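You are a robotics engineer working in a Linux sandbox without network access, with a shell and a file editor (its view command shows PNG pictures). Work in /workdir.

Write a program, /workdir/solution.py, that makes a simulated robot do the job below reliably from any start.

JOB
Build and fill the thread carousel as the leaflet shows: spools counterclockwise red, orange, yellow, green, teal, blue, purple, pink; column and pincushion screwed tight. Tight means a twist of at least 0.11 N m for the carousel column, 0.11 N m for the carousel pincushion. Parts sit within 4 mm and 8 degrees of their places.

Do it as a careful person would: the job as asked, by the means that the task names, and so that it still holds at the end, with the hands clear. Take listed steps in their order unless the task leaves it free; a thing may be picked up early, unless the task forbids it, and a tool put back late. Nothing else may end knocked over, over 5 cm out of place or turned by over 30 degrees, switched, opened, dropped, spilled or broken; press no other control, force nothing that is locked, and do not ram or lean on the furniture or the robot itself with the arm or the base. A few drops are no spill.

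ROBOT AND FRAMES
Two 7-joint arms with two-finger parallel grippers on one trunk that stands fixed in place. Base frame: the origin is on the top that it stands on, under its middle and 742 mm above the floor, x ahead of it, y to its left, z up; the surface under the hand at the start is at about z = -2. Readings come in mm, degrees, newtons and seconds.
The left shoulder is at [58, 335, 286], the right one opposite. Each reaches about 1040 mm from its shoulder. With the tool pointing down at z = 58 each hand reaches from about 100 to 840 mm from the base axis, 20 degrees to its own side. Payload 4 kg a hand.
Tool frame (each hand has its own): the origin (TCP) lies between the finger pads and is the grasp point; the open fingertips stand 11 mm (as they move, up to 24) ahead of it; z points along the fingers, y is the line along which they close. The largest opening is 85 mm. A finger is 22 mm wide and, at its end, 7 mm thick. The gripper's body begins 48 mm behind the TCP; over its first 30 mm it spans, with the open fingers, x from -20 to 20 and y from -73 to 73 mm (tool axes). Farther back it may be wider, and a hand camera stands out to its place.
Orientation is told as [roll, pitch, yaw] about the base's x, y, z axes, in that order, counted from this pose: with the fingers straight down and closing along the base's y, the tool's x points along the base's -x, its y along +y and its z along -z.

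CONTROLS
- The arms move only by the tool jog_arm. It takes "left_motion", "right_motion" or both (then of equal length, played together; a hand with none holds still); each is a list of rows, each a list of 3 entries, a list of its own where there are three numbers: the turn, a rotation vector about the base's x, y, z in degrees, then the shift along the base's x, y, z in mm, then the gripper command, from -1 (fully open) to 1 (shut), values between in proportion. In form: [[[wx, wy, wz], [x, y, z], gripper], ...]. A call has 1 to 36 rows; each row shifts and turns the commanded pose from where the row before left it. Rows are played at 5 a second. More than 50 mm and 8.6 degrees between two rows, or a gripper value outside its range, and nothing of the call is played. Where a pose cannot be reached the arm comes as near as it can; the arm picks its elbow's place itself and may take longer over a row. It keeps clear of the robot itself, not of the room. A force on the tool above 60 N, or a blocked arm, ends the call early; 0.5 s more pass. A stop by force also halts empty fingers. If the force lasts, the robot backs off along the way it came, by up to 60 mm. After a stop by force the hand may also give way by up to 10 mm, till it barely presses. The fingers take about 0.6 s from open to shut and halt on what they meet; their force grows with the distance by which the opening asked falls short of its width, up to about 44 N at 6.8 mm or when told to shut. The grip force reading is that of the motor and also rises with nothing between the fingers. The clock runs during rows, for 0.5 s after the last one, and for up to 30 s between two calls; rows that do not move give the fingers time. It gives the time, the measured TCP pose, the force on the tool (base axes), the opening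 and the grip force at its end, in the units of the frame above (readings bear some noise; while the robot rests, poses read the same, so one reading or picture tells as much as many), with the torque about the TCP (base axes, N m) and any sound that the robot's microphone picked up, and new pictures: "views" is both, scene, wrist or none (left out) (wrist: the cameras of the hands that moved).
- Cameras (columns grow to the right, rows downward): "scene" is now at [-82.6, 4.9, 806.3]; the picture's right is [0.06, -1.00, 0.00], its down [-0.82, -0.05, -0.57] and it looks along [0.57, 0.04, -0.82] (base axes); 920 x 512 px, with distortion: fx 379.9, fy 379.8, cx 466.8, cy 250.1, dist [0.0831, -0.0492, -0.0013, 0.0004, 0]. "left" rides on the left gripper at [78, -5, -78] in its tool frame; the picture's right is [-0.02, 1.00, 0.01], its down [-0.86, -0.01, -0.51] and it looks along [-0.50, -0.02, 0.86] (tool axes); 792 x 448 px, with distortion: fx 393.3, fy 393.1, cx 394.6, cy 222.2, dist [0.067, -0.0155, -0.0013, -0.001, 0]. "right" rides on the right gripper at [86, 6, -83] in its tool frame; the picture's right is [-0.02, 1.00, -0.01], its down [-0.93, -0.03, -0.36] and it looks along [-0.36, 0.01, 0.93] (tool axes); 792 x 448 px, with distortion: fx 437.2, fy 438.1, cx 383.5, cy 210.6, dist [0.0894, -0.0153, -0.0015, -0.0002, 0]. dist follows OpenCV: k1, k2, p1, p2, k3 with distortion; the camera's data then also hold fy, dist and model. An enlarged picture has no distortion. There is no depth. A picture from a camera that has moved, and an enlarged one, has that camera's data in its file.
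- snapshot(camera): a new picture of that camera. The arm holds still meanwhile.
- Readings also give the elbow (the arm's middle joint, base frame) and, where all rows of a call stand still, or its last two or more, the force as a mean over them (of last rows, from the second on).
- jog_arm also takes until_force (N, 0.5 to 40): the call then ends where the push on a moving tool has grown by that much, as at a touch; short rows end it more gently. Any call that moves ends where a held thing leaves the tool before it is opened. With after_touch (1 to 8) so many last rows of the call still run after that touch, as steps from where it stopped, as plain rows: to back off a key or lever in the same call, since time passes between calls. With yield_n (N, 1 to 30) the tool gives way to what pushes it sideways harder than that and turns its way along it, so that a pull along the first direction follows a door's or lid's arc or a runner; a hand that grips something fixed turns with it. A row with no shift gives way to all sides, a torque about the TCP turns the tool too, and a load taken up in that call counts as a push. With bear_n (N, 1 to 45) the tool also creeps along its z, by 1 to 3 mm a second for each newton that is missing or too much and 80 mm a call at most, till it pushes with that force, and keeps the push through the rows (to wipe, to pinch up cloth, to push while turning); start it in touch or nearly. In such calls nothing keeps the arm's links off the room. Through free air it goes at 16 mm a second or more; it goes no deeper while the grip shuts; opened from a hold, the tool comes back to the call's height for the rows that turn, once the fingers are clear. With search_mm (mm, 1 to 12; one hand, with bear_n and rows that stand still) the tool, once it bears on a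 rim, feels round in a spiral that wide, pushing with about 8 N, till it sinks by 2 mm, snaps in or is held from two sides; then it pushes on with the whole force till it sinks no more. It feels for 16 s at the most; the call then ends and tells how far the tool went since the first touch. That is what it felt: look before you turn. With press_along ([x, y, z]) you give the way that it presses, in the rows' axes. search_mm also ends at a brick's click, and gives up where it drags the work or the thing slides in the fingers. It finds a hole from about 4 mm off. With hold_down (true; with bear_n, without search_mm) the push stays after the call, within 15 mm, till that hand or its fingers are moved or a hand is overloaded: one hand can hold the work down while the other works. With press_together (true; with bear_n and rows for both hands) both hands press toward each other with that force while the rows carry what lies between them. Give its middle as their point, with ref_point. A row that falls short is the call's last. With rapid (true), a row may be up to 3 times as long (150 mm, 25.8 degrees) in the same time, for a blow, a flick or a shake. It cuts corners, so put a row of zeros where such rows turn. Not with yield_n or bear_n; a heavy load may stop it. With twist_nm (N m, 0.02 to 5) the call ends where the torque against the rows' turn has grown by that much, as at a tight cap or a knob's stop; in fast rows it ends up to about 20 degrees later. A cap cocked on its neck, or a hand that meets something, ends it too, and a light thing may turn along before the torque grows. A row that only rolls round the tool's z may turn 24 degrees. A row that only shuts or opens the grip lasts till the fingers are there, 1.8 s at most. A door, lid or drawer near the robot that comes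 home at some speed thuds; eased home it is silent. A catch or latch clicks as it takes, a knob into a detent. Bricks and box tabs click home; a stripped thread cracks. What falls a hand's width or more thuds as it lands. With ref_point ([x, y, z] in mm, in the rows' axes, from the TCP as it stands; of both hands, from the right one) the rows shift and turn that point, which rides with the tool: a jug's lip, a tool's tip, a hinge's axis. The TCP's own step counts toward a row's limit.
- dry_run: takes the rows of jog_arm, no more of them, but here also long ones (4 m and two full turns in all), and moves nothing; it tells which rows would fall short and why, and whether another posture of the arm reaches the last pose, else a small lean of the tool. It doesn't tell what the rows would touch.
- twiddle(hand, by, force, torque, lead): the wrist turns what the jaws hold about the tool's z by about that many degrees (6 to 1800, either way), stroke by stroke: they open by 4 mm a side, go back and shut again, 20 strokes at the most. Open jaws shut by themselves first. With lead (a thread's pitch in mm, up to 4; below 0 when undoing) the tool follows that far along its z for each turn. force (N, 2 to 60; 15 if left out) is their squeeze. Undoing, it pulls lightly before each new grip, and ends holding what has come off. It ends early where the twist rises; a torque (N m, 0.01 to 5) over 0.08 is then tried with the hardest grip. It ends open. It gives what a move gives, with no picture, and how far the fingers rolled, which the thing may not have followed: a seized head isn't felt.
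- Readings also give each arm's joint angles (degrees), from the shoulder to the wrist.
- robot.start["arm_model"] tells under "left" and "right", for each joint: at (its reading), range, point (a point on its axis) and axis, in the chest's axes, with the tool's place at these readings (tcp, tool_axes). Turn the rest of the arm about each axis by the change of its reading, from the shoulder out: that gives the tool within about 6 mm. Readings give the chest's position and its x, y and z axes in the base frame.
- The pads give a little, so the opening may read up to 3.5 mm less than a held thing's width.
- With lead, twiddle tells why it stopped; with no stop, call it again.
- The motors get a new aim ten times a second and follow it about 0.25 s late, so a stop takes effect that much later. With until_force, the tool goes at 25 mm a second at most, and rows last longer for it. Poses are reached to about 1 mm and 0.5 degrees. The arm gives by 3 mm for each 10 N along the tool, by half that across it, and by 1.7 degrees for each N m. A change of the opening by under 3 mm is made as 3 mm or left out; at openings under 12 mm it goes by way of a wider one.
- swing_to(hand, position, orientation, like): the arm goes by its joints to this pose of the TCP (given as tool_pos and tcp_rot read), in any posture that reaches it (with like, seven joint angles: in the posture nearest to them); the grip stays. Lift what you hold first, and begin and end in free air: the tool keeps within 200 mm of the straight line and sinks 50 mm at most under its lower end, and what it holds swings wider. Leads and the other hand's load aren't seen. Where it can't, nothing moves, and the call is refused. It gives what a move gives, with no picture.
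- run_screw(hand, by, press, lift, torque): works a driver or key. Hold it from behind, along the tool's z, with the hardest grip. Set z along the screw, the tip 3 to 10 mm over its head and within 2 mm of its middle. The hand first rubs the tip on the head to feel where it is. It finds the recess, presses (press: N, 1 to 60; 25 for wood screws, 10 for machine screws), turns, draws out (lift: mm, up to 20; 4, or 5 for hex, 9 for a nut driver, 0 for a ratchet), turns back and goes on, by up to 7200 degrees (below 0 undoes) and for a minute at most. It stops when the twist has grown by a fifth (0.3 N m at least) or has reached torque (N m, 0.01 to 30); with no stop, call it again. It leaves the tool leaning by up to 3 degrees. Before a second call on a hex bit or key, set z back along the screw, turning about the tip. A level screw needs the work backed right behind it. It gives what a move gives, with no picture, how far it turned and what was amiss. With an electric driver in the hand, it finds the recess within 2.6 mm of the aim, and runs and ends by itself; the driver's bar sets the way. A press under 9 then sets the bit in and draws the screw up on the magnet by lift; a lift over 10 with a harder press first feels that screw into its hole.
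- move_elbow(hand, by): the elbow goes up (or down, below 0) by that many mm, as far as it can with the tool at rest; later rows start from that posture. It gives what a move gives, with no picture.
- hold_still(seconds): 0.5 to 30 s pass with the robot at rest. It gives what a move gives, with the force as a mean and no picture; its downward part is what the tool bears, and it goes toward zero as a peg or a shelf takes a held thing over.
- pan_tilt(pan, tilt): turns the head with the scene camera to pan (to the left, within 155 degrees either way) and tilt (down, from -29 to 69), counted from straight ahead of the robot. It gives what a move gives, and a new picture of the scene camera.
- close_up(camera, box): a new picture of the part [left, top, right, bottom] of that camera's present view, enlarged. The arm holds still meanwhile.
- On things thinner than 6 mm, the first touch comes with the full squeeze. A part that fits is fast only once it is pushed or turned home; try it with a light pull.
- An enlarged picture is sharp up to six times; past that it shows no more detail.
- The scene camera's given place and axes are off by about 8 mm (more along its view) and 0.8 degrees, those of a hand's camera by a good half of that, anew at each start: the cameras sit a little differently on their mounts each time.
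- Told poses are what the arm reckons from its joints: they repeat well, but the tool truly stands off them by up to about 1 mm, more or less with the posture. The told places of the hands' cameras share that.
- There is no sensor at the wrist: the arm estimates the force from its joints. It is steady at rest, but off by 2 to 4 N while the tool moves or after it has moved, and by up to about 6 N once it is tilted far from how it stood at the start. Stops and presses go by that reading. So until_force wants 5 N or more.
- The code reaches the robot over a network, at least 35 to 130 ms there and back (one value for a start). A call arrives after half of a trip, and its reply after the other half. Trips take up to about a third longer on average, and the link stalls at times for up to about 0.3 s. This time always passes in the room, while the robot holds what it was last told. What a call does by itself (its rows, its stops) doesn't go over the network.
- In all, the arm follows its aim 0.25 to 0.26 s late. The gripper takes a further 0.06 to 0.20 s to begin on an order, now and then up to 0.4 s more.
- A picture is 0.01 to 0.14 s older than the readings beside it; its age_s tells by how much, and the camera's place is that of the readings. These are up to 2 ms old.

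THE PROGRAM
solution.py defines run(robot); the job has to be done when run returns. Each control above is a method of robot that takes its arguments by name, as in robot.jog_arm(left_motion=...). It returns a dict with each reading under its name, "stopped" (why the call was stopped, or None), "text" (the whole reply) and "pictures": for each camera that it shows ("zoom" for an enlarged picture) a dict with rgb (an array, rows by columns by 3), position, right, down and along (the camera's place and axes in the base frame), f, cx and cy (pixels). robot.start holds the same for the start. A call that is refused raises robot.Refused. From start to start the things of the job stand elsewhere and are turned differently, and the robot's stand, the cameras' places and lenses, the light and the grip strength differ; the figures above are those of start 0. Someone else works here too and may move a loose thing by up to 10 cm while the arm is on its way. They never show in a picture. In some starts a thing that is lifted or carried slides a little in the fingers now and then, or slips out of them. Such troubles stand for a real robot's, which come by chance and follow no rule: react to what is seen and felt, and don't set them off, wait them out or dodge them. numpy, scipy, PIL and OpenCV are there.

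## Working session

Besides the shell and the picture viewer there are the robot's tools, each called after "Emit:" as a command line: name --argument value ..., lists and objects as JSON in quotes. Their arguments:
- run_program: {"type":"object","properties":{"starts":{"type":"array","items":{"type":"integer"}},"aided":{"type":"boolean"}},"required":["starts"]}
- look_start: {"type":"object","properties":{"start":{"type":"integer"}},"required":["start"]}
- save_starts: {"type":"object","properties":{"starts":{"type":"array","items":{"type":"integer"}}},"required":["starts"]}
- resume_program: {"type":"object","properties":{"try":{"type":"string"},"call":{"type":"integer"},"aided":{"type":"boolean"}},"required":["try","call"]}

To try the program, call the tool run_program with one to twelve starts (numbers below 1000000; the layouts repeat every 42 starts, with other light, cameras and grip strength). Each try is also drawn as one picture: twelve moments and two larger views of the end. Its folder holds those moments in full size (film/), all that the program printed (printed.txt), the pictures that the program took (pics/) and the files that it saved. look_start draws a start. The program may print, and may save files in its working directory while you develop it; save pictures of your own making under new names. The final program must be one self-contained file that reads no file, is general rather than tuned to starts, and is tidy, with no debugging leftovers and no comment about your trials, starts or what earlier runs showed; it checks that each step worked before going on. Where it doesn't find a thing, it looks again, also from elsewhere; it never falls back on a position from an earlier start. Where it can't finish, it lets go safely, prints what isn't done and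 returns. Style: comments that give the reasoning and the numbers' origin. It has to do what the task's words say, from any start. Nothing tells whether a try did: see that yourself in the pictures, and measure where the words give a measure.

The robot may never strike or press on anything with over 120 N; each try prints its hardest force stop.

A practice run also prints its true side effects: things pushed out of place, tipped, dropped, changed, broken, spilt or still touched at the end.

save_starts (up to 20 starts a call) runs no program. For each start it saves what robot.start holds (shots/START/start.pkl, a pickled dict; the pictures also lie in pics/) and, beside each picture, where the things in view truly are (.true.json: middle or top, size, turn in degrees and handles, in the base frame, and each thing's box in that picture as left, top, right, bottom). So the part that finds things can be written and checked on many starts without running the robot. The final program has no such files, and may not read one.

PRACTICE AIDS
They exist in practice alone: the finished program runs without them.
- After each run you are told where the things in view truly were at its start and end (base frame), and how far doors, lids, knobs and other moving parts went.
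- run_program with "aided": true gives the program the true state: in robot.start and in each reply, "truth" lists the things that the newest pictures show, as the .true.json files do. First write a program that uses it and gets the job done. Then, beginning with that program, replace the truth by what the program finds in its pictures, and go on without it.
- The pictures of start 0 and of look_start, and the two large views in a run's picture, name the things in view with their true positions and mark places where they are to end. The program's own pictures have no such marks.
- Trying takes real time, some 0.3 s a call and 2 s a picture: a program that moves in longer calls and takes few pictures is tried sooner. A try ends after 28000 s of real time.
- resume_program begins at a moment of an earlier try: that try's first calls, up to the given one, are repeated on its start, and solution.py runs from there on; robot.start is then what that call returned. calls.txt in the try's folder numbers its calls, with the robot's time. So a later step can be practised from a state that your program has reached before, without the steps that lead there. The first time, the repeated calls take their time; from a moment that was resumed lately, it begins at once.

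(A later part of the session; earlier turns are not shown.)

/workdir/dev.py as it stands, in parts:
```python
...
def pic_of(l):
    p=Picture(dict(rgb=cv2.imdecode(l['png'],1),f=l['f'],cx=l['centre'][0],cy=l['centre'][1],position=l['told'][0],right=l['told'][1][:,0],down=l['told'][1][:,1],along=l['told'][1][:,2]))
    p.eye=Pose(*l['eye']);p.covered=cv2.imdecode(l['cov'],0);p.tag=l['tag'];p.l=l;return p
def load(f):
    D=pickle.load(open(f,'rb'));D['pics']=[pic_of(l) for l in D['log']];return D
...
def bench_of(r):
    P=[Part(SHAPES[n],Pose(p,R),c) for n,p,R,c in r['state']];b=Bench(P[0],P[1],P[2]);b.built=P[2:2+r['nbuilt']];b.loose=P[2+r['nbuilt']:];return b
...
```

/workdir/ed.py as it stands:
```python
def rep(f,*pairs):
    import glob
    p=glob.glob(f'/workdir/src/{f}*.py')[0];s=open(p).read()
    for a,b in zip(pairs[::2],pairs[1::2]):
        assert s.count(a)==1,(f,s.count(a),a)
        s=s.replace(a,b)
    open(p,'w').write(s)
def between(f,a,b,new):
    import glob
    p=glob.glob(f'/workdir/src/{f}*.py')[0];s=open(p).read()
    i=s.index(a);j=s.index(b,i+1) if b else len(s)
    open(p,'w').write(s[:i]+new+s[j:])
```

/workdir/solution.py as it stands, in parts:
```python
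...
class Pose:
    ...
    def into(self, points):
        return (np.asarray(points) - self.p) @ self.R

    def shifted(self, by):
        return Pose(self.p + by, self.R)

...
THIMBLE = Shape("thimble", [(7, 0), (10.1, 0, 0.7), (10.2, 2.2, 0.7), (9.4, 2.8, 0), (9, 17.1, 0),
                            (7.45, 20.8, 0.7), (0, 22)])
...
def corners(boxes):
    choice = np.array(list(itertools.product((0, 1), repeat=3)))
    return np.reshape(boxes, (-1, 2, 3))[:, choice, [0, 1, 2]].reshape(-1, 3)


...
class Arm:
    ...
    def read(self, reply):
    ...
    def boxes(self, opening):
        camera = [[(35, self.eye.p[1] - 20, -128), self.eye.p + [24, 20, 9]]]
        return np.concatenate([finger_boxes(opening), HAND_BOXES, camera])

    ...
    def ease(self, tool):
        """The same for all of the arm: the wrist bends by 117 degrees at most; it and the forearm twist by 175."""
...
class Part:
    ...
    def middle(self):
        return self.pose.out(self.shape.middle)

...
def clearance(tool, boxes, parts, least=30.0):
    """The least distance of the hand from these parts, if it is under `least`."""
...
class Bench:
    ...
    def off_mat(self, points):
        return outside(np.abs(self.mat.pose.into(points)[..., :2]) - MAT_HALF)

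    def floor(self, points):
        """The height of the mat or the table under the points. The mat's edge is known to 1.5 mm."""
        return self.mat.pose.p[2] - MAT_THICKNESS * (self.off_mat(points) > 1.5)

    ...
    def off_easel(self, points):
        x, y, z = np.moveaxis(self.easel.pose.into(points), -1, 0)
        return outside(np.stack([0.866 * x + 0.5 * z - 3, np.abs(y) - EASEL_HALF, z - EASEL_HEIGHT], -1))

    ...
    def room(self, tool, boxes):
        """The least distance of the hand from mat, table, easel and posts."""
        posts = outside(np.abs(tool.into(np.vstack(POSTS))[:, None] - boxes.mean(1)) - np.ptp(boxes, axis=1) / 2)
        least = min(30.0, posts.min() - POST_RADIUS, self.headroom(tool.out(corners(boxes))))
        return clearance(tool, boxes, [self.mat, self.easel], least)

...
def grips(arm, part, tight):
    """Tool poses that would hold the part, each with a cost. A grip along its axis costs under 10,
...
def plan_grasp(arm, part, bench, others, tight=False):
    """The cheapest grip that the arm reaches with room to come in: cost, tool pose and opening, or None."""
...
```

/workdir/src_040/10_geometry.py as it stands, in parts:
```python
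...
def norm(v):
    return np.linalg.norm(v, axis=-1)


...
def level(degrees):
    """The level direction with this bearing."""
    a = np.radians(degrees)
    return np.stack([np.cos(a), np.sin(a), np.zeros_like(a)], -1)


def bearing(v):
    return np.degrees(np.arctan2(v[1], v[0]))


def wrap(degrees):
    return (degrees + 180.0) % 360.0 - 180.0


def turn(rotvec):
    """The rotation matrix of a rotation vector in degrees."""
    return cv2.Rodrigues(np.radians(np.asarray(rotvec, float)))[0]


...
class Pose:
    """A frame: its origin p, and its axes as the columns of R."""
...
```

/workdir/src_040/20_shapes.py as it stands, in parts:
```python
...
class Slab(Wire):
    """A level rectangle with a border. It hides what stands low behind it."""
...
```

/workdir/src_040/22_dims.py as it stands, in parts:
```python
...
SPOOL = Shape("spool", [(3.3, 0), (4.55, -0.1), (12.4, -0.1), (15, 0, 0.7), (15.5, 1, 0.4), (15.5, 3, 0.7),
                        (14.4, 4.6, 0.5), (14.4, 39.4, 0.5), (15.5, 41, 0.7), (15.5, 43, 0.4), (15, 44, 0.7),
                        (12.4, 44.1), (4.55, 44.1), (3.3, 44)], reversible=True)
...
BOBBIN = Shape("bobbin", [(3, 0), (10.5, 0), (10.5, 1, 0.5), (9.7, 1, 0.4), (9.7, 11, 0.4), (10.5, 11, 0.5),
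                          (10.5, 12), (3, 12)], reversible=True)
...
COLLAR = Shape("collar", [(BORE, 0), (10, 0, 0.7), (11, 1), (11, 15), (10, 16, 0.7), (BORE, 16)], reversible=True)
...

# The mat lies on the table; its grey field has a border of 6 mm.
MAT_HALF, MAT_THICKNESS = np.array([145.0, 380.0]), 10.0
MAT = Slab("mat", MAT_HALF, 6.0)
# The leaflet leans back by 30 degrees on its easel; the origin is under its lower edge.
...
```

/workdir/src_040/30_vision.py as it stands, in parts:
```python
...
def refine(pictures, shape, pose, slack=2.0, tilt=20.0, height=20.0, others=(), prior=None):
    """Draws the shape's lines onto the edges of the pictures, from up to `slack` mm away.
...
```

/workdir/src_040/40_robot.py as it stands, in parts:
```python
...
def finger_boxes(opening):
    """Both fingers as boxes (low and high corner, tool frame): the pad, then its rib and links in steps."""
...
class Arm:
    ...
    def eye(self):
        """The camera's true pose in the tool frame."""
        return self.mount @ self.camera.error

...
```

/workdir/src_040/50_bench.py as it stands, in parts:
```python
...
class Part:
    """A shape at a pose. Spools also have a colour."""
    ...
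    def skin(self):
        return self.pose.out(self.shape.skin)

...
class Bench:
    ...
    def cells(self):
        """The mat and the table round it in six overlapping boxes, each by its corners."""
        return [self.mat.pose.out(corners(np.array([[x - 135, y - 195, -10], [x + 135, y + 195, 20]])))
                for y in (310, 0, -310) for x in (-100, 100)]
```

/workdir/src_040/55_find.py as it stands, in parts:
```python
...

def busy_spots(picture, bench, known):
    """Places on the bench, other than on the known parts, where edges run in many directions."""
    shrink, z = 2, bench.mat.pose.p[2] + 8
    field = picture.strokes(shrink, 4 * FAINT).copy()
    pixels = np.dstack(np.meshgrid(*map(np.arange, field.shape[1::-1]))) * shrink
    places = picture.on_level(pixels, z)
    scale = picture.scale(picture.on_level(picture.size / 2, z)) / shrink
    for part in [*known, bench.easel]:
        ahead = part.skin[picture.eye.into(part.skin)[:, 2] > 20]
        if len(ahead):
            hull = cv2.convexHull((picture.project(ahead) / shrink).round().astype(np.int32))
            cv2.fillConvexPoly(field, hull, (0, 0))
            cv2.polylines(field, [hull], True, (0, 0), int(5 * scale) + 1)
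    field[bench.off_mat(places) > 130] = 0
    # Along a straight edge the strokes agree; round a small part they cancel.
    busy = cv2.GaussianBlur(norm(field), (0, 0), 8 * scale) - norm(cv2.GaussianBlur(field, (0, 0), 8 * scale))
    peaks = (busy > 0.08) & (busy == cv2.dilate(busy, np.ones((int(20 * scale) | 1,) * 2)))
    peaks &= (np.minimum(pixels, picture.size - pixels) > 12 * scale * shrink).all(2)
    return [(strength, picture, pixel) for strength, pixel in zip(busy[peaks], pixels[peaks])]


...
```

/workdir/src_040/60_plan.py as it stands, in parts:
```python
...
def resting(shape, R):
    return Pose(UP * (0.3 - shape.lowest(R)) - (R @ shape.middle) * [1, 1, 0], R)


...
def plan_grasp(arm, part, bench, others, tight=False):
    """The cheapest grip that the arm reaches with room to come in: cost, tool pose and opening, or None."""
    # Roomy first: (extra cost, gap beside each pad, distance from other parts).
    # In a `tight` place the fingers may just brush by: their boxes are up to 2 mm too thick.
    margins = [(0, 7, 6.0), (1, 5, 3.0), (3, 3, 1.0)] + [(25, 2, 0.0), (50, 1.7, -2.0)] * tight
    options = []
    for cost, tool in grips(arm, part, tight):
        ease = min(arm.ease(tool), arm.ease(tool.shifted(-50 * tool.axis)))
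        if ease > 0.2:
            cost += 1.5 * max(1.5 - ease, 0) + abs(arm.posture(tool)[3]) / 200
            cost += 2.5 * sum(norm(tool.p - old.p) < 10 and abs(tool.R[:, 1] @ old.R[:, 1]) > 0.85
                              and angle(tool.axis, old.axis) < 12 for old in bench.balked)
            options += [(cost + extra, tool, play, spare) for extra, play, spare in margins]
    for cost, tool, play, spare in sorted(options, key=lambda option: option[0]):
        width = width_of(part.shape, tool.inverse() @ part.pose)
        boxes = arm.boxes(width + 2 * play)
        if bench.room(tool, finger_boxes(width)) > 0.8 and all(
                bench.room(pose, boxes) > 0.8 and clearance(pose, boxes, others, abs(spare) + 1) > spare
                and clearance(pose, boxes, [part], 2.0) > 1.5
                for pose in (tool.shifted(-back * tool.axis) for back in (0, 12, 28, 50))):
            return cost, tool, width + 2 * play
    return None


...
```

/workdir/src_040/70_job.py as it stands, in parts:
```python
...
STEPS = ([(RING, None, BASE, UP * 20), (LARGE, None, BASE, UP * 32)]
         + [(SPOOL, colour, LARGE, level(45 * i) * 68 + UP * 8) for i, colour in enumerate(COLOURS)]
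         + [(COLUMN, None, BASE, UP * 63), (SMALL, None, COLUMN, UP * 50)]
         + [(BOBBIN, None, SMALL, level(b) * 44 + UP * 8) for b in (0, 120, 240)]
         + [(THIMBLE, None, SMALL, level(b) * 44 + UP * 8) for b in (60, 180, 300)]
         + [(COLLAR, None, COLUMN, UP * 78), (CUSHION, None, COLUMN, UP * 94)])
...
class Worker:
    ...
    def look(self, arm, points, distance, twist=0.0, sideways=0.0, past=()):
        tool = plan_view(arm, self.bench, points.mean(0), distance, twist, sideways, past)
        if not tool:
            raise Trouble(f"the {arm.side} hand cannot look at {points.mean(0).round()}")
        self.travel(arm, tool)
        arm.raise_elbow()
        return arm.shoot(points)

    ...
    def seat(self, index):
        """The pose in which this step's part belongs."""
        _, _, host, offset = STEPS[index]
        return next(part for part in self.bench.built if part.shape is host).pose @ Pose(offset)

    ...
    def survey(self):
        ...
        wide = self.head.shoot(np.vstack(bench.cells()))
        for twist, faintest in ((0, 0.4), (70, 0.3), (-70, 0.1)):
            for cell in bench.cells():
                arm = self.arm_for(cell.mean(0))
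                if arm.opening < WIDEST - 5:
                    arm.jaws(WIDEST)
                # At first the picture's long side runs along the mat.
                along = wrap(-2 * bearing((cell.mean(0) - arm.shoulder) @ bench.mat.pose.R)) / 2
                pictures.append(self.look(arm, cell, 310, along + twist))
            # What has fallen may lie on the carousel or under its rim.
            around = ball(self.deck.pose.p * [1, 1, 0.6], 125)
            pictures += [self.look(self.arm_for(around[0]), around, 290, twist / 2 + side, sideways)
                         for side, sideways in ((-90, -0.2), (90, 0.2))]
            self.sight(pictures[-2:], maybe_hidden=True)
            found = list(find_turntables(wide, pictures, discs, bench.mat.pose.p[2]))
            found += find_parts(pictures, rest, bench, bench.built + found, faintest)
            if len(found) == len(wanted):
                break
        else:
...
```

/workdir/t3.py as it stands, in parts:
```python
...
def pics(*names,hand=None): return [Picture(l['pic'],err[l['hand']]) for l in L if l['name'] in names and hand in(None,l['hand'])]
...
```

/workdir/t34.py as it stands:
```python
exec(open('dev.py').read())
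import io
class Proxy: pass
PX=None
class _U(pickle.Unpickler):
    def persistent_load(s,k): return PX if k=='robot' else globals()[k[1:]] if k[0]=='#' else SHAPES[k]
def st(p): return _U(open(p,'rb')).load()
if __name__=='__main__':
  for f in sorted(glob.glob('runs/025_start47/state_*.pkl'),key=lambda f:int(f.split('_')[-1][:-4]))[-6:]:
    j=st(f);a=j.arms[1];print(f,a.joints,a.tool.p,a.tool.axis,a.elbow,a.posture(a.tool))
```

Emit:
run_program --starts '[40,82,124]' --aided true

```text
start 40: the program crashed; ended at 138 s after 63 calls; force stops 0; side effects: none; picture: runs/041_start40/film.png
truly, at the start (base frame, mm): carousel base middle [516.0, 50.0, 47.0], turned 76.0 degrees; bearing ring middle [598.0, -78.0, 15.0], turned 28.0 degrees; large turntable middle [454.0, -214.0, 29.0], turned -77.0 degrees; carousel spool middle [529.0, 393.0, 31.0], turned 85.0 degrees; carousel spool middle [366.0, 99.0, 31.0], turned 98.0 degrees; carousel spool middle [620.0, 253.0, 31.0], turned 128.0 degrees; carousel spool middle [464.0, 269.0, 31.0], turned 21.0 degrees; carousel spool middle [567.0, 295.0, 31.0], turned 154.0 degrees; carousel spool middle [600.0, 208.0, 31.0], turned 145.0 degrees; carousel spool middle [647.0, 130.0, 31.0], turned -81.0 degrees; carousel spool middle [670.0, 327.0, 14.0], turned 98.0 degrees; small turntable middle [424.0, 351.0, 23.0], turned -16.0 degrees; carousel bobbin middle [666.0, -188.0, 15.0], turned 40.0 degrees; carousel thimble middle [335.0, 138.0, 8.0], turned -110.0 degrees; carousel bobbin middle [400.0, -82.0, 15.0], turned 119.0 degrees; carousel thimble middle [445.0, 224.0, 20.0], turned 49.0 degrees
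truly, at the end (base frame, mm): carousel base middle [516.0, 50.0, 47.0], turned 76.0 degrees; bearing ring middle [598.0, -78.0, 15.0], turned 28.0 degrees; large turntable middle [454.0, -214.0, 29.0], turned -77.0 degrees; carousel spool middle [529.0, 393.0, 31.0], turned 85.0 degrees; carousel spool middle [366.0, 99.0, 31.0], turned 98.0 degrees; carousel spool middle [620.0, 253.0, 31.0], turned 128.0 degrees; carousel spool middle [464.0, 269.0, 31.0], turned 21.0 degrees; carousel spool middle [567.0, 295.0, 31.0], turned 154.0 degrees; carousel spool middle [600.0, 208.0, 31.0], turned 145.0 degrees; carousel spool middle [647.0, 130.0, 31.0], turned -81.0 degrees; carousel spool middle [670.0, 327.0, 14.0], turned 98.0 degrees; small turntable middle [424.0, 351.0, 23.0], turned -16.0 degrees; carousel bobbin middle [666.0, -188.0, 15.0], turned 40.0 degrees; carousel thimble middle [335.0, 138.0, 8.0], turned -110.0 degrees; carousel bobbin middle [400.0, -82.0, 15.0], turned 119.0 degrees; carousel thimble middle [445.0, 224.0, 20.0], turned 49.0 degrees
Traceback (most recent call last):
  File "solution.py", line 2142, in run
    raise RuntimeError('probe only')
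RuntimeError: probe only

start 82: the program crashed; ended at 138 s after 65 calls; force stops 0; side effects: none; picture: runs/041_start82/film.png
truly, at the start (base frame, mm): carousel base middle [516.0, 50.0, 47.0], turned 76.0 degrees; bearing ring middle [598.0, -78.0, 15.0], turned 28.0 degrees; large turntable middle [454.0, -214.0, 29.0], turned -77.0 degrees; carousel spool middle [529.0, 393.0, 31.0], turned 85.0 degrees; carousel spool middle [366.0, 99.0, 31.0], turned 98.0 degrees; carousel spool middle [620.0, 253.0, 31.0], turned 128.0 degrees; carousel spool middle [464.0, 269.0, 31.0], turned 21.0 degrees; carousel spool middle [567.0, 295.0, 31.0], turned 154.0 degrees; carousel spool middle [600.0, 208.0, 31.0], turned 145.0 degrees; carousel spool middle [647.0, 130.0, 31.0], turned -81.0 degrees; carousel spool middle [670.0, 327.0, 14.0], turned 98.0 degrees; small turntable middle [424.0, 351.0, 23.0], turned -16.0 degrees; carousel bobbin middle [666.0, -188.0, 15.0], turned 40.0 degrees; carousel thimble middle [335.0, 138.0, 8.0], turned -110.0 degrees; carousel bobbin middle [400.0, -82.0, 15.0], turned 119.0 degrees; carousel thimble middle [445.0, 224.0, 20.0], turned 49.0 degrees
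truly, at the end (base frame, mm): carousel base middle [516.0, 50.0, 47.0], turned 76.0 degrees; bearing ring middle [598.0, -78.0, 15.0], turned 28.0 degrees; large turntable middle [454.0, -214.0, 29.0], turned -77.0 degrees; carousel spool middle [529.0, 393.0, 31.0], turned 85.0 degrees; carousel spool middle [366.0, 99.0, 31.0], turned 98.0 degrees; carousel spool middle [620.0, 253.0, 31.0], turned 128.0 degrees; carousel spool middle [464.0, 269.0, 31.0], turned 21.0 degrees; carousel spool middle [567.0, 295.0, 31.0], turned 154.0 degrees; carousel spool middle [600.0, 208.0, 31.0], turned 145.0 degrees; carousel spool middle [647.0, 130.0, 31.0], turned -81.0 degrees; carousel spool middle [670.0, 327.0, 14.0], turned 98.0 degrees; small turntable middle [424.0, 351.0, 23.0], turned -16.0 degrees; carousel bobbin middle [666.0, -188.0, 15.0], turned 40.0 degrees; carousel thimble middle [335.0, 138.0, 8.0], turned -110.0 degrees; carousel bobbin middle [400.0, -82.0, 15.0], turned 119.0 degrees; carousel thimble middle [445.0, 224.0, 20.0], turned 49.0 degrees
Traceback (most recent call last):
  File "solution.py", line 2142, in run
    raise RuntimeError('probe only')
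RuntimeError: probe only

start 124: the program crashed; ended at 138 s after 65 calls; force stops 0; side effects: none; picture: runs/041_start124/film.png
truly, at the start (base frame, mm): carousel base middle [516.0, 50.0, 47.0], turned 76.0 degrees; bearing ring middle [598.0, -78.0, 15.0], turned 28.0 degrees; large turntable middle [454.0, -214.0, 29.0], turned -77.0 degrees; carousel spool middle [529.0, 393.0, 31.0], turned 85.0 degrees; carousel spool middle [366.0, 99.0, 31.0], turned 98.0 degrees; carousel spool middle [620.0, 253.0, 31.0], turned 128.0 degrees; carousel spool middle [464.0, 269.0, 31.0], turned 21.0 degrees; carousel spool middle [567.0, 295.0, 31.0], turned 154.0 degrees; carousel spool middle [600.0, 208.0, 31.0], turned 145.0 degrees; carousel spool middle [647.0, 130.0, 31.0], turned -81.0 degrees; carousel spool middle [670.0, 327.0, 14.0], turned 98.0 degrees; small turntable middle [424.0, 351.0, 23.0], turned -16.0 degrees; carousel bobbin middle [666.0, -188.0, 15.0], turned 40.0 degrees; carousel thimble middle [335.0, 138.0, 8.0], turned -110.0 degrees; carousel bobbin middle [400.0, -82.0, 15.0], turned 119.0 degrees; carousel thimble middle [445.0, 224.0, 20.0], turned 49.0 degrees
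truly, at the end (base frame, mm): carousel base middle [516.0, 50.0, 47.0], turned 76.0 degrees; bearing ring middle [598.0, -78.0, 15.0], turned 28.0 degrees; large turntable middle [454.0, -214.0, 29.0], turned -77.0 degrees; carousel spool middle [529.0, 393.0, 31.0], turned 85.0 degrees; carousel spool middle [366.0, 99.0, 31.0], turned 98.0 degrees; carousel spool middle [620.0, 253.0, 31.0], turned 128.0 degrees; carousel spool middle [464.0, 269.0, 31.0], turned 21.0 degrees; carousel spool middle [567.0, 295.0, 31.0], turned 154.0 degrees; carousel spool middle [600.0, 208.0, 31.0], turned 145.0 degrees; carousel spool middle [647.0, 130.0, 31.0], turned -81.0 degrees; carousel spool middle [670.0, 327.0, 14.0], turned 98.0 degrees; small turntable middle [424.0, 351.0, 23.0], turned -16.0 degrees; carousel bobbin middle [666.0, -188.0, 15.0], turned 40.0 degrees; carousel thimble middle [335.0, 138.0, 8.0], turned -110.0 degrees; carousel bobbin middle [400.0, -82.0, 15.0], turned 119.0 degrees; carousel thimble middle [445.0, 224.0, 20.0], turned 49.0 degrees
Traceback (most recent call last):
  File "solution.py", line 2142, in run
    raise RuntimeError('probe only')
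RuntimeError: probe only
```

```bash
cd /workdir && cp final_040.py solution.py; grep -h -E "survey|easel|mat " runs/041*/log.txt | cut -c1-200; cat > t77.py <<'E'
exec(open('t34.py').read().split("if __name__")[0])
for f in sorted(glob.glob('runs/041_*/state_*.pkl')):
    j=st(f);b=j.bench
    t=min((p for p in b.loose if p.shape is THIMBLE),key=lambda p:p.middle[0])
    print(f,t.middle,t.pose.axis,'easel own',b.easel.pose.into(t.middle),'off',b.off_easel(t.skin).min(),b.off_mat(t.skin).min())
    for arm in j.arms:
        for tight in (0,1):
            G=[(c,T) for c,T in grips(arm,t,tight) if min(arm.ease(T),arm.ease(T.shifted(-50*T.axis)))>.2]
            out=[]
            for c,T in G:
                bx=arm.boxes(25);P=T.out(corners(bx))
                out.append((b.room(T,bx),c,(P[:,2]-b.floor(P)).min(),b.off_easel(P).min()-3,clearance(T,bx,[b.mat]),clearance(T,bx,[b.easel]),*T.axis))
            g=plan_grasp(arm,t,b,b.built,tight)
            print(arm.side,tight,len(list(grips(arm,t,tight))),len(G),g and (g[0],g[1].axis,g[2]));print(np.array(sorted(out)[-2:]))
E
OMP_NUM_THREADS=1 timeout 550 python3 t77.py
```

```text
[6 17s] mat 0.5 [522.9  39.   10.5] 3
[6 17s] easel 0.53 [322.4  54.3   0.5] 0
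[40 103s] mat 0.62 [514.3  41.8   8.1] 4
[40 103s] easel 0.68 [322.2  52.8  -1.9] 0
[65 138s] survey 20 / 20 14 pink spool [670. 327.  13.] t90 e1.8; thimble [335. 138.   8.] t89 e0.8; collar [ 698. -227.    8.] t91 e0.6 margin (9, 'pink')
[5 17s] mat 0.52 [493.5  33.4   9.9] 4
[5 17s] easel 0.65 [306.3  45.9  -0.1] 1
[38 102s] mat 0.51 [507.8  41.2   8.8] 4
[38 102s] easel 0.62 [321.4  54.3  -1.2] 0
[63 138s] survey 20 / 20 14 pink spool [669. 326.  12.] t90 e1.6; thimble [335. 139.   8.] t90 e0.9; collar [ 698. -226.    9.] t90 e0.6 margin (8, 'pink')
[6 18s] mat 0.56 [501.6  55.2  10.3] 5
[6 18s] easel 0.59 [309.8  62.6   0.3] 1
[40 103s] mat 0.59 [513.1  41.3   9.6] 4
[40 103s] easel 0.61 [320.8  51.4  -0.4] 1
[65 138s] survey 20 / 20 14 pink spool [670. 327.  14.] t90 e1.8; thimble [335. 138.   9.] t89 e1.0; collar [ 697. -227.    9.] t91 e0.5 margin (8, 'pink')
runs/041_start124/state_65.pkl [335.29 138.22   8.14] [-0.93  0.37  0.02] easel own [13.78 85.33 10.03] off 1.6589589630243609 12.778037881757456
left 0 800 402 None
[[ 0.63 36.    4.68  0.63  2.23  6.87 -0.26  0.1  -0.96]
 [ 0.63 37.5   0.68  1.54  0.63  7.79 -0.48  0.19 -0.86]]
left 1 2720 1202 (np.float64(37.51465247948879), array([-0.08, -0.16, -0.98]), 29)
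[[ 1.17 36.35  1.19  2.58  1.17  9.99 -0.32 -0.06 -0.95]
 [ 1.85 34.85  5.49  1.85  2.54  8.78 -0.08 -0.16 -0.98]]
right 0 800 280 (np.float64(39.634451487402714), array([-0.67,  0.26, -0.7 ]), 29)
[[ 0.85 38.    3.52  0.85  3.58  7.92 -0.67  0.26 -0.7 ]
 [ 1.37 37.    1.37  1.44  1.38  7.92 -0.67  0.26 -0.7 ]]
right 1 2720 962 (np.float64(36.25338976690074), array([-0.08, -0.16, -0.98]), 29)
[[ 1.37 37.    1.37  1.44  1.38  7.92 -0.67  0.26 -0.7 ]
 [ 1.85 34.85  5.49  1.85  2.54  8.78 -0.08 -0.16 -0.98]]
runs/041_start40/state_63.pkl [334.91 138.6    8.31] [-0.93  0.37 -0.01] easel own [14.09 84.23  9.53] off 1.7177327211918136 6.524711051876523
left 0 800 377 None
[[-1.58 35.5  -1.58 -1.25  0.69  7.37 -0.46  0.18 -0.87]
 [-1.12 34.5  -1.1  -0.36 -1.12  5.27  0.01 -0.   -1.  ]]
left 1 2800 1253 None
[[-1.1  33.18  0.61 -1.1   0.98  8.28 -0.12 -0.32 -0.94]
 [-0.42 36.85  1.17 -0.42  1.15 10.43 -0.52  0.04 -0.86]]
right 0 800 280 None
[[-0.09 39.    5.45 -0.09  3.88  7.75 -0.65  0.26 -0.71]
 [ 0.57 38.    3.34  0.57  1.1   7.75 -0.65  0.26 -0.71]]
right 1 2800 989 None
[[-0.09 39.    5.45 -0.09  3.88  7.75 -0.65  0.26 -0.71]
 [ 0.57 38.    3.34  0.57  1.1   7.75 -0.65  0.26 -0.71]]
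runs/041_start82/state_65.pkl [334.67 137.62   8.97] [-0.95  0.32  0.02] easel own [14.71 86.12  9.4 ] off 2.1619344276418406 12.432146985190457
left 0 800 420 (np.float64(37.0460803822327), array([-0.26,  0.09, -0.96]), 29)
[[ 1.47 36.5   1.59  1.47  2.91  8.17 -0.49  0.16 -0.86]
 [ 1.89 36.    4.04  1.89  2.14  6.92 -0.26  0.09 -0.96]]
left 1 2720 1254 (np.float64(35.39137883787839), array([-0.31, -0.07, -0.95]), 33)
[[ 2.   33.85  2.89  2.    2.78  7.14 -0.07 -0.16 -0.98]
 [ 2.78 34.85  4.86  3.11  2.78  8.94 -0.07 -0.16 -0.98]]
right 0 800 280 (np.float64(35.88172882140866), array([-0.02,  0.01, -1.  ]), 29)
[[ 1.89 36.    4.04  1.89  2.14  6.92 -0.26  0.09 -0.96]
 [ 2.03 38.    2.89  2.03  2.92  8.97 -0.68  0.23 -0.7 ]]
right 1 2720 970 (np.float64(34.24204923036924), array([-0.07, -0.16, -0.98]), 33)
[[ 2.03 38.    2.89  2.03  2.92  8.97 -0.68  0.23 -0.7 ]
 [ 2.78 34.85  4.86  3.11  2.78  8.94 -0.07 -0.16 -0.98]]<string>:7: DeprecationWarning: Pickle, copy, and deepcopy support will be removed from itertools in Python 3.14.
```

```bash
cd /workdir && sed -n '/^class Wire/,$p' src/20_shapes.py; cat > t78.py <<'E'
from dev import *
import os
for d in sorted(glob.glob('runs/0[34][1478]_start*')):
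    if not os.path.exists(d+'/pics.pkl'): continue
    f=open(d+'/pics.pkl','rb')
    try:
        r=pickle.load(f)
        while r['tag']!='survey': r=pickle.load(f)
    except Exception: continue
    b=bench_of(r);P=[pic_of(l) for l in r['pics'][:13]];out=[]
    for part in (b.mat,b.easel):
        f0=refine(P[:1],part.shape,part.pose,1.5,.01,.01)
        f=max((refine(P[:1],part.shape,part.pose@Pose([x,y,0]),2.0,.01,.01) for x in(0,6,-6) for y in(0,6,-6)),key=lambda f:f.score)
        g=refine(P[7:],part.shape,f.pose,2.0,.01,.01,b.parts)
        out.append(f'{f0.score:.2f} {f.score:.2f} {part.pose.into(f.pose.p)[:2].round(1)} hands {g.score:.2f} {part.pose.into(g.pose.p)[:2].round(1)} {wrap(bearing(g.pose.R[:,0])-bearing(part.pose.R[:,0])):.1f}')
    print(d[5:],' || '.join(out),flush=True)
E
OMP_NUM_THREADS=1 timeout 550 python3 t78.py
```

```text
class Wire:
    """A thing known by its straight edges, given as chains of corners."""

    period = 360

    def __init__(self, name, *chains):
        self.name = name
        self.edges = np.array([pair for chain in chains for pair in zip(chain, chain[1:])], float)
        self.middle = self.edges.mean((0, 1))
        self.reach = norm(self.edges - self.middle).max()
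        self.skin = self.outline(None, 3.0)[0]

    def outline(self, eye, step):
        lines = [np.linspace(a, b, int(norm(b - a) / step) + 2) for a, b in self.edges]
        tangents = np.concatenate([unit(np.gradient(line, axis=0)) for line in lines])
        return np.concatenate(lines), tangents, np.ones(len(tangents))


class Slab(Wire):
    """A level rectangle with a border. It hides what stands low behind it."""

    def __init__(self, name, half, border):
        signs = np.array([(1, 1), (-1, 1), (-1, -1), (1, -1), (1, 1)])
        super().__init__(name, *(np.c_[signs * (half - inset), np.zeros(5)] for inset in (0, border)))
        self.half, self.radius, self.height = half, self.reach, 0.0

    def hides(self, points, eye):
        crossing = points + (eye - points) * points[:, 2:] / (points[:, 2:] - eye[2])
        return (points[:, 2] < -2) & (np.abs(crossing[:, :2]) < self.half).all(1)


def circle_of(profile, radius, bearings):
    return [(*(level(b) * radius)[:2], profile) for b in bearings]


def stud(top):
    """The end of a 10 mm spindle: 12 mm of M8 thread, both steps chamfered."""
    return [(5, top - 13, 0.5), (4, top - 12, 0.5), (3.9, top - 1.2, 0.5), (3, top), (0, top)]
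031_start20 0.57 0.57 [-0.2 -0.3] hands 0.64 [-0.5 -0.7] 0.1 || 0.52 0.51 [-0.1  0.1] hands 0.55 [-1.9 -0.4] 0.1
031_start21 0.58 0.58 [-0.1 -0.3] hands 0.67 [ 0.3 -0.4] -0.1 || 0.51 0.51 [-0.3  0.1] hands 0.84 [0.1 0.2] 0.1
031_start22 0.47 0.50 [ 5.5 -0.2] hands 0.59 [ 5.2 -0.6] 0.0 || 0.63 0.64 [0.4 0.2] hands 0.29 [-2.2  0.9] 0.3
031_start23 0.57 0.57 [ 0.1 -0.2] hands 0.51 [-0.  -0.4] 0.0 || 0.57 0.57 [0.5 0.9] hands 0.47 [-0.9  2.2] 0.5
031_start24 0.70 0.70 [-0.1 -0. ] hands 0.54 [ 0.4 -0.4] 0.0 || 0.60 0.60 [0.3 0.8] hands 0.57 [ 1.7 -2.5] -0.0
031_start25 0.63 0.63 [ 0. -0.] hands 0.51 [-0.7 -0.9] 0.0 || 0.62 0.62 [ 0.  -0.2] hands 0.64 [-1.4 -0.5] 0.3
031_start26 0.61 0.61 [-0.1 -0.1] hands 0.54 [-0.1 -0.5] -0.1 || 0.60 0.60 [-0.2 -0. ] hands 0.67 [ 0.3 -0.8] -0.2
031_start27 0.65 0.65 [-0.1 -0.3] hands 0.73 [-0.4 -0.4] -0.1 || 0.68 0.68 [0.4 0.4] hands 0.58 [-2.1 -1.4] 0.0
031_start29 0.63 0.63 [ 0.1 -0.4] hands 0.52 [ 0.9 -1.7] -0.2 || 0.34 0.43 [2.6 0.8] hands 0.77 [ 1.2 -1.4] -0.1
034_start154 0.58 0.58 [-0.1  0.1] hands 0.71 [-0.8 -0.2] -0.0 || 0.63 0.63 [ 0. -0.] hands 0.90 [-1.2  1. ] -0.2
034_start196 0.60 0.60 [ 0.1 -0.1] hands 0.68 [-0.2 -0.4] -0.0 || 0.65 0.65 [0.2 0. ] hands 0.72 [-0.5  1.3] -0.3
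034_start28 0.61 0.61 [ 0.1 -0. ] hands 0.74 [-0.8 -1.1] -0.0 || 0.65 0.65 [ 0.1 -0. ] hands 0.70 [-1.4 -0. ] -0.4
034_start59 0.53 0.54 [-0.3 -0.4] hands 0.47 [-0.1 -0.3] -0.0 || 0.55 0.57 [-0.2 -2.8] hands 0.64 [0.4 0.9] 0.2
034_start60 0.54 0.54 [-0.6 -0.3] hands 0.50 [-0.4 -0.6] 0.1 || 0.59 0.59 [0.6 0.1] hands 0.67 [ 1.2 -2.1] -0.0
034_start70 0.54 0.54 [-0.  -0.1] hands 0.67 [-0.3 -0.2] -0.1 || 0.64 0.64 [-0.1 -0.1] hands 0.53 [-1.1  3.4] -0.3
037_start31 0.66 0.66 [-0.  0.] hands 0.61 [-0.7 -1.2] 0.1 || 0.67 0.67 [-0.1  0. ] hands 0.74 [-1.4  1. ] -0.3
037_start33 0.62 0.62 [-0.5 -0.2] hands 0.64 [-0.9 -0.8] 0.1 || 0.59 0.59 [ 0.5 -0.3] hands 0.65 [-0.8 -0.5] 0.2
037_start34 0.69 0.69 [ 0.2 -0.1] hands 0.59 [-0.5 -0.3] -0.0 || 0.70 0.70 [ 0.2 -0.1] hands 0.69 [-1.2  1. ] -0.3
037_start36 0.53 0.53 [-0.2 -0.5] hands 0.67 [ 0.1 -1.1] -0.2 || 0.47 0.47 [-0.7  0.1] hands 0.81 [0.3 0.4] -0.1
037_start37 0.66 0.66 [-0.4 -0.1] hands 0.65 [-0.3 -0.9] -0.0 || 0.60 0.60 [-0.3  0.8] hands 0.67 [0.8 1.3] 0.1
037_start39 0.62 0.62 [-0.4 -0.3] hands 0.65 [-0.4 -0.9] -0.1 || 0.41 0.42 [-0.3  2.2] hands 0.76 [-0.3  1.7] 0.2
037_start73 0.65 0.65 [-0.1  0. ] hands 0.66 [-0.9 -0.2] 0.0 || 0.70 0.70 [-0.1 -0. ] hands 0.48 [-1.   2.7] -0.3
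037_start76 0.60 0.59 [0.  0.1] hands 0.68 [-0.3 -0.3] 0.0 || 0.67 0.67 [-0.  -0.1] hands 0.54 [-0.3  1.2] -0.4
038_start215 0.53 0.53 [-0.3 -0.1] hands 0.44 [ 0.2 -0.7] 0.1 || 0.67 0.67 [0.5 0.1] hands 0.65 [-1.  -1.7] 0.1
038_start224 0.64 0.64 [-0.5 -0.1] hands 0.68 [ 0.  -0.4] -0.1 || 0.63 0.63 [-0.3  1. ] hands 0.83 [0.3 1.7] -0.0
038_start226 0.66 0.66 [-0.3 -0.3] hands 0.77 [-0.2 -0.5] -0.0 || 0.59 0.59 [0.1 0.7] hands 0.72 [0.7 0.7] 0.6
038_start37 0.66 0.66 [-0.3 -0.3] hands 0.76 [-0.3 -1.2] -0.1 || 0.60 0.61 [-0.1  1.3] hands 0.88 [-0.3  1.9] -0.0
038_start72 0.60 0.60 [-0.3 -0.4] hands 0.65 [-0.1 -0.9] 0.0 || 0.50 0.52 [ 2.3 -1.7] hands 0.69 [-0.5  1.6] -0.1
038_start73 0.65 0.65 [-0.1 -0. ] hands 0.63 [-1.1 -0.5] 0.0 || 0.70 0.70 [-0.1 -0.1] hands 0.49 [-1.5  3.5] -0.2
038_start74 0.68 0.68 [-0.4 -0.2] hands 0.68 [ 0.1 -0.5] -0.2 || 0.62 0.62 [-0.1  0. ] hands 0.79 [ 0.3 -0.3] -0.3
038_start77 0.64 0.64 [-0.5 -0.2] hands 0.51 [-0.1 -1.6] -0.0 || 0.57 0.57 [-0.1 -1.8] hands 0.68 [ 0.7 -2.4] -0.1
038_start78 0.58 0.58 [-0.4 -0.4] hands 0.73 [-0.  -1.3] 0.0 || 0.50 0.52 [-0.1 -2.6] hands 0.84 [-0.2  1.2] 0.0
038_start80 0.54 0.54 [-0.4 -0.1] hands 0.67 [-0.5 -0.8] -0.1 || 0.59 0.59 [-0.1  0.8] hands 0.76 [-1.3  1.3] -0.2
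041_start124 0.65 0.65 [-0.6 -0.3] hands 0.72 [-0.8 -0.8] 0.1 || 0.58 0.59 [0.1 0.5] hands 0.77 [-1.8 -3. ] 0.1
041_start40 0.46 0.52 [ 5.4 -0.4] hands 0.66 [ 5.1 -0.8] -0.0 || 0.60 0.60 [0.  0.3] hands 0.56 [-1.3 -2.2] 0.1
041_start82 0.60 0.60 [-0.4 -0.3] hands 0.74 [-0.1 -0.6] -0.1 || 0.58 0.58 [-0.  -1.8] hands 0.73 [-0.3 -0.4] -0.2
```

```bash
cd /workdir && cat > t78.py <<'E'
from dev import *
import os
for d in sorted(glob.glob('runs/0[34][1478]_start*')):
    if not os.path.exists(d+'/pics.pkl'): continue
    f=open(d+'/pics.pkl','rb')
    try:
        r=pickle.load(f)
        while r['tag']!='survey': r=pickle.load(f)
    except Exception: continue
    b=bench_of(r);P=[pic_of(l) for l in r['pics'][:15]];out=[];t=time.time()
    for part in (b.mat,b.easel):
        F=sorted((refine(P[1:],part.shape,part.pose@Pose([x,y,0]),2.0,.01,.01,b.built) for x in(0,6,-6) for y in(0,6,-6)),key=lambda f:-f.score)
        g=F[0];nx=max([f.score for f in F if norm(f.pose.p-g.pose.p)>2.5],default=0)
        out.append(f'{g.score:.2f} next {nx:.2f} {part.pose.into(g.pose.p).round(1)} {wrap(bearing(g.pose.R[:,0])-bearing(part.pose.R[:,0])):.1f} t{g.pose.tilt:.2f}')
    print(d[5:],' || '.join(out),f'{time.time()-t:.0f}s',flush=True)
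E
OMP_NUM_THREADS=1 timeout 570 python3 t78.py
```

```text
031_start20 0.48 next 0.44 [-0.8 -0.6 -0. ] 0.0 t0.01 || 0.40 next 0.28 [ 1.4 -0.7 -0. ] 0.1 t0.00 1s
031_start21 0.50 next 0.45 [-0.  -0.5 -0. ] -0.1 t0.00 || 0.56 next 0.43 [-0.2  0.2  0. ] -0.0 t0.00 1s
031_start22 0.42 next 0.38 [ 4.9 -0.8 -0. ] -0.0 t0.01 || 0.49 next 0.25 [ 0.6 -3.7  0. ] -0.0 t0.00 1s
031_start23 0.50 next 0.47 [-0.2 -0.4  0. ] 0.0 t0.00 || 0.59 next 0.58 [ 0.6 -2.1  0. ] -0.1 t0.00 1s
031_start24 0.52 next 0.47 [-0.5 -0.4 -0. ] -0.0 t0.00 || 0.51 next 0.49 [ 0.2 -3.4  0. ] -0.0 t0.00 1s
031_start25 0.51 next 0.46 [-0.4 -0.8  0. ] -0.0 t0.00 || 0.53 next 0.38 [ 1.7 -1.4 -0. ] 0.1 t0.00 1s
031_start26 0.51 next 0.46 [-0.6 -0.6 -0. ] 0.0 t0.00 || 0.50 next 0.45 [ 1.6 -1.1 -0. ] 0.1 t0.00 1s
031_start27 0.57 next 0.53 [-0.6 -0.5  0. ] -0.0 t0.01 || 0.52 next 0.49 [ 0.6 -1.8  0. ] -0.1 t0.00 1s
031_start29 0.43 next 0.40 [-0.3 -1.3 -0. ] -0.0 t0.00 || 0.70 next 0.49 [ 1.8 -1.5  0. ] 0.1 t0.00 1s
034_start154 0.61 next 0.56 [-1. -0. -0.] -0.0 t0.00 || 0.53 next 0.48 [-0.1  0.4  0. ] 0.2 t0.00 1s
034_start196 0.60 next 0.55 [-0.7 -0.1 -0. ] -0.1 t0.00 || 0.57 next 0.49 [-0.5 -0.1  0. ] -0.1 t0.00 1s
034_start28 0.60 next 0.55 [-0.9 -0.9  0. ] -0.0 t0.00 || 0.62 next 0.50 [0.6 0.3 0. ] 0.1 t0.00 1s
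034_start59 0.46 next 0.43 [-0.4 -0.4  0. ] -0.0 t0.00 || 0.45 next 0.34 [-0.3  1.   0. ] 0.0 t0.00 1s
034_start60 0.41 next 0.37 [-1.1 -0.6 -0. ] 0.0 t0.01 || 0.44 next 0.39 [-1.3 -2.7 -0. ] 0.3 t0.00 1s
034_start70 0.57 next 0.53 [-0.6 -0.1 -0. ] -0.0 t0.00 || 0.59 next 0.53 [-0.6  0.1  0. ] -0.1 t0.00 1s
037_start31 0.54 next 0.50 [-0.6 -0.6 -0. ] -0.0 t0.00 || 0.61 next 0.48 [0.  0.5 0. ] -0.1 t0.00 1s
037_start33 0.56 next 0.52 [-0.9 -0.7 -0. ] 0.0 t0.01 || 0.53 next 0.41 [ 0.7 -0.3  0. ] 0.1 t0.00 1s
037_start34 0.61 next 0.56 [-0.6 -0.1 -0. ] -0.0 t0.00 || 0.61 next 0.50 [-0.1  0.9  0. ] 0.0 t0.00 1s
037_start36 0.47 next 0.42 [-0.3 -1.1 -0. ] -0.0 t0.01 || 0.42 next 0.37 [-0.5  0.9  0. ] -0.1 t0.00 1s
037_start37 0.52 next 0.49 [-0.6 -0.7  0. ] -0.0 t0.00 || 0.54 next 0.49 [ 1.7  0.5 -0. ] 0.2 t0.00 1s
037_start39 0.52 next 0.49 [-0.7 -0.8 -0. ] -0.1 t0.00 || 0.53 next 0.49 [-0.2  2.3  0. ] 0.0 t0.00 1s
037_start73 0.61 next 0.57 [-1.  -0.1  0. ] -0.0 t0.00 || 0.56 next 0.52 [-0.4  0.1  0. ] 0.1 t0.00 1s
037_start76 0.59 next 0.55 [-0.7 -0.2 -0. ] -0.0 t0.00 || 0.62 next 0.55 [0.  1.3 0. ] 0.0 t0.00 1s
038_start215 0.40 next 0.37 [-0.7 -0.6 -0. ] 0.0 t0.01 || 0.58 next 0.39 [ 0.4 -1.   0. ] -0.0 t0.00 1s
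038_start224 0.53 next 0.49 [-0.6 -0.6 -0. ] -0.0 t0.00 || 0.63 next 0.55 [-0.1  1.6  0. ] -0.0 t0.00 1s
038_start226 0.60 next 0.56 [-0.6 -0.7 -0. ] -0.0 t0.00 || 0.54 next 0.42 [ 1.  -0.9 -0. ] 0.0 t0.00 1s
038_start37 0.55 next 0.52 [-0.6 -0.8 -0. ] -0.1 t0.00 || 0.59 next 0.50 [-0.2  2.2  0. ] 0.1 t0.00 1s
038_start72 0.51 next 0.47 [-0.5 -0.8 -0. ] -0.0 t0.00 || 0.44 next 0.31 [-0.5  1.6 -0. ] 0.6 t0.00 1s
038_start73 0.60 next 0.55 [-1.1 -0.2 -0. ] -0.0 t0.00 || 0.58 next 0.45 [-0.4  0.2  0. ] 0.1 t0.00 1s
038_start74 0.53 next 0.48 [-0.7 -0.6 -0. ] -0.0 t0.00 || 0.61 next 0.59 [ 1.3 -1.5 -0. ] 0.1 t0.00 1s
038_start77 0.45 next 0.42 [-0.7 -1.  -0. ] -0.0 t0.00 || 0.52 next 0.36 [ 1.3 -2.  -0. ] -0.0 t0.00 1s
038_start78 0.51 next 0.49 [-0.3 -0.8 -0. ] 0.0 t0.00 || 0.51 next 0.45 [-0.1  1.3  0. ] 0.0 t0.00 1s
038_start80 0.50 next 0.45 [-0.7 -0.8 -0. ] -0.0 t0.01 || 0.51 next 0.50 [-0.3  1.1 -0. ] -0.1 t0.00 1s
041_start124 0.56 next 0.51 [-0.9 -0.7  0. ] 0.0 t0.01 || 0.44 next 0.33 [-0.  -2.6  0. ] 0.1 t0.00 1s
041_start40 0.47 next 0.42 [ 5. -1. -0.] -0.0 t0.00 || 0.45 next 0.29 [-0.1 -4.6  0. ] 0.1 t0.00 1s
041_start82 0.51 next 0.45 [-0.5 -0.6 -0. ] -0.0 t0.01 || 0.44 next 0.32 [-0.2 -0.3 -0. ] -0.0 t0.00 1s
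```

```bash
cd /workdir && python3 - <<'E'
from ed import *
rep('22','''# The mat lies on the table; its grey field has a border of 6 mm.
MAT_HALF, MAT_THICKNESS = np.array([145.0, 380.0]), 10.0
MAT = Slab("mat", MAT_HALF, 6.0)''','''# The mat lies on the table; its grey field has a border.
MAT_HALF, MAT_THICKNESS, MAT_BORDER = np.array([145.0, 380.0]), 10.0, 6.0
MAT = Slab("mat", MAT_HALF, MAT_BORDER)''')
rep('55','''def busy_spots(''','''def check_mat(pictures, bench):
    """From afar, one edge of the mat's border may be taken for the other. Close pictures set that right."""
    shifts = itertools.product((0, MAT_BORDER, -MAT_BORDER), repeat=2)
    fits = [refine(pictures, MAT, bench.mat.pose @ Pose([x, y, 0]), 2.0, 0.01, 0.01, bench.built) for x, y in shifts]
    bench.mat.pose = max(fits, key=lambda fit: fit.score).pose


def busy_spots(''')
rep('70','''                pictures.append(self.look(arm, cell, 310, along + twist))
''','''                pictures.append(self.look(arm, cell, 310, along + twist))
            check_mat(pictures[len(bench.cells()):], bench)
''')
E
cat > t79.py <<'E'
# gutter test: can lying parts between mat and easel be taken?
exec(open('t34.py').read().split("if __name__")[0])
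import multiprocessing as mp,warnings
warnings.simplefilter('ignore')
j=st('runs/041_start40/state_63.pkl');b=j.bench
b.mat.pose=b.mat.pose@Pose([5.1,-.8,0])
for i,(s,c,h,o) in enumerate(STEPS[:12]): b.built.append(Part(s,j.seat(i),c))
FULL=b.built;b.loose=[]
def one(seed):
    rng=np.random.default_rng(seed);s=[THIMBLE,BOBBIN,COLLAR,SPOOL][seed%4]
    b.built=FULL[:8] if s is SPOOL else FULL
    while 1:
        R=turn(level(rng.uniform(0,360))*90) if rng.random()<.8 else np.eye(3)
        p=Part(s,resting(s,R).shifted(b.easel.pose.out([rng.uniform(0,25),rng.uniform(-200,200),0])))
        if b.off_easel(p.skin).min()>-1 and b.off_mat(p.skin[p.skin[:,2]<b.mat.pose.p[2]]).min()>0: break
    b.loose=[p];t=time.time()
    for tight in(0,1):
        g=[g for a in j.arms if (g:=plan_grasp(a,p,b,b.built,tight))]
        if g: break
    return s.name,(('T' if tight else '')+str(round(min(x[0] for x in g)))) if g else f'NONE({seed} y{b.easel.pose.into(p.middle)[1]:.0f} e{b.off_easel(p.skin).min():.0f} m{b.off_mat(p.skin).min():.0f} b{bearing(p.pose.axis):.0f} t{p.pose.tilt:.0f})'
if __name__=='__main__':
  with mp.Pool(2) as pool: R=pool.map(one,range(int(sys.argv[1])),1)
  for n in dict(R): print(n,*[r for m,r in R if m==n])
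E
export OMP_NUM_THREADS=1 OPENBLAS_NUM_THREADS=1; time timeout 570 python3 t79.py 64
```

```text
thimble 0 14 42 18 36 39 NONE(24 y3 e1 m19 b56 t90) 0 NONE(32 y-71 e-0 m27 b116 t90) 42 31 T63 NONE(48 y78 e2 m13 b124 t90) NONE(52 y-197 e3 m31 b117 t90) 36 13
bobbin 37 0 34 0 T34 40 T25 37 36 36 2 36 36 NONE(53 y77 e9 m9 b150 t90) 37 32
collar 19 15 31 T2 15 36 15 T64 33 23 39 36 NONE(50 y189 e2 m8 b-150 t90) 37 36 31
spool 39 0 36 39 36 37 0 0 37 37 39 0 0 0 36 T66
real	1m24.115s
user	2m39.822s
sys	0m0.065s
```

```bash
cd /workdir; diff -r src_040 src; cmp solution.py final_040.py && echo solution is final_040; sed -n '/def headroom/,/def orient/p' src/50_bench.py
```

```text
diff -r src_040/22_dims.py src/22_dims.py
33,35c33,35
< # The mat lies on the table; its grey field has a border of 6 mm.
< MAT_HALF, MAT_THICKNESS = np.array([145.0, 380.0]), 10.0
< MAT = Slab("mat", MAT_HALF, 6.0)
---
> # The mat lies on the table; its grey field has a border.
> MAT_HALF, MAT_THICKNESS, MAT_BORDER = np.array([145.0, 380.0]), 10.0, 6.0
> MAT = Slab("mat", MAT_HALF, MAT_BORDER)
diff -r src_040/55_find.py src/55_find.py
61a62,68
> def check_mat(pictures, bench):
>     """From afar, one edge of the mat's border may be taken for the other. Close pictures set that right."""
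>     shifts = itertools.product((0, MAT_BORDER, -MAT_BORDER), repeat=2)
>     fits = [refine(pictures, MAT, bench.mat.pose @ Pose([x, y, 0]), 2.0, 0.01, 0.01, bench.built) for x, y in shifts]
>     bench.mat.pose = max(fits, key=lambda fit: fit.score).pose
> 
> 
diff -r src_040/70_job.py src/70_job.py
207a208
>             check_mat(pictures[len(bench.cells()):], bench)
solution is final_040
    def headroom(self, points):
        """The least distance of the points from mat, table, easel and posts, and from parts not yet seen."""
        unseen = COLUMN.height if self.loose is None else 0.0
        return min((points[:, 2] - self.floor(points)).min() - unseen, self.off_easel(points).min() - 3,
                   off_posts(points).min())

    def room(self, tool, boxes):
        """The least distance of the hand from mat, table, easel and posts."""
        posts = outside(np.abs(tool.into(np.vstack(POSTS))[:, None] - boxes.mean(1)) - np.ptp(boxes, axis=1) / 2)
        least = min(30.0, posts.min() - POST_RADIUS, self.headroom(tool.out(corners(boxes))))
        return clearance(tool, boxes, [self.mat, self.easel], least)

    def orient(self, part, before=None):
```

```bash
cd /workdir && python3 - <<'E'
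from ed import *
rep('60','''        boxes = arm.boxes(width + 2 * play)
        if bench.room(tool, finger_boxes(width)) > 0.8 and all(
                bench.room(pose, boxes) > 0.8 and clearance''','''        boxes, slim = arm.boxes(width + 2 * play), min(spare, 0) * np.array([[-1, -1, 0], [1, 1, 0]])
        if bench.room(tool, finger_boxes(width) + slim) > 0.8 and all(
                bench.room(pose, boxes + slim) > 0.8 and clearance''')
E
export OMP_NUM_THREADS=1 OPENBLAS_NUM_THREADS=1; time timeout 570 python3 t79.py 160
```

```text
thimble 0 14 42 18 36 39 T85 0 NONE(32 y-71 e-0 m27 b116 t90) 42 31 T63 NONE(48 y78 e2 m13 b124 t90) T91 36 13 14 NONE(68 y50 e5 m11 b-145 t90) 21 0 21 NONE(84 y154 e7 m2 b-126 t90) 34 T90 34 13 2 11 36 0 T91 33 45 37 14 T36 T66 38 31 30
bobbin 37 0 34 0 T34 40 T25 37 36 36 2 36 36 T83 37 32 40 36 36 37 31 T89 31 T3 T66 21 30 36 36 T49 23 40 21 T4 T89 32 21 T68 14 T85
collar 19 15 31 T2 15 36 15 T64 33 23 39 36 NONE(50 y189 e2 m8 b-150 t90) 37 36 31 11 T75 T4 NONE(78 y135 e1 m11 b-121 t90) 0 26 T83 32 0 39 T35 19 NONE(114 y82 e-1 m17 b-39 t90) 0 T37 T88 38 T4 34 T89 NONE(146 y131 e-0 m13 b-53 t90) 38 0 1
spool 39 0 36 39 36 37 0 0 37 37 39 0 0 0 36 T66 36 37 0 0 0 37 45 36 T43 37 T35 39 T64 0 0 36 36 20 17 37 0 0 0 0
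real	3m45.693s
user	7m25.248s
sys	0m0.125s
```

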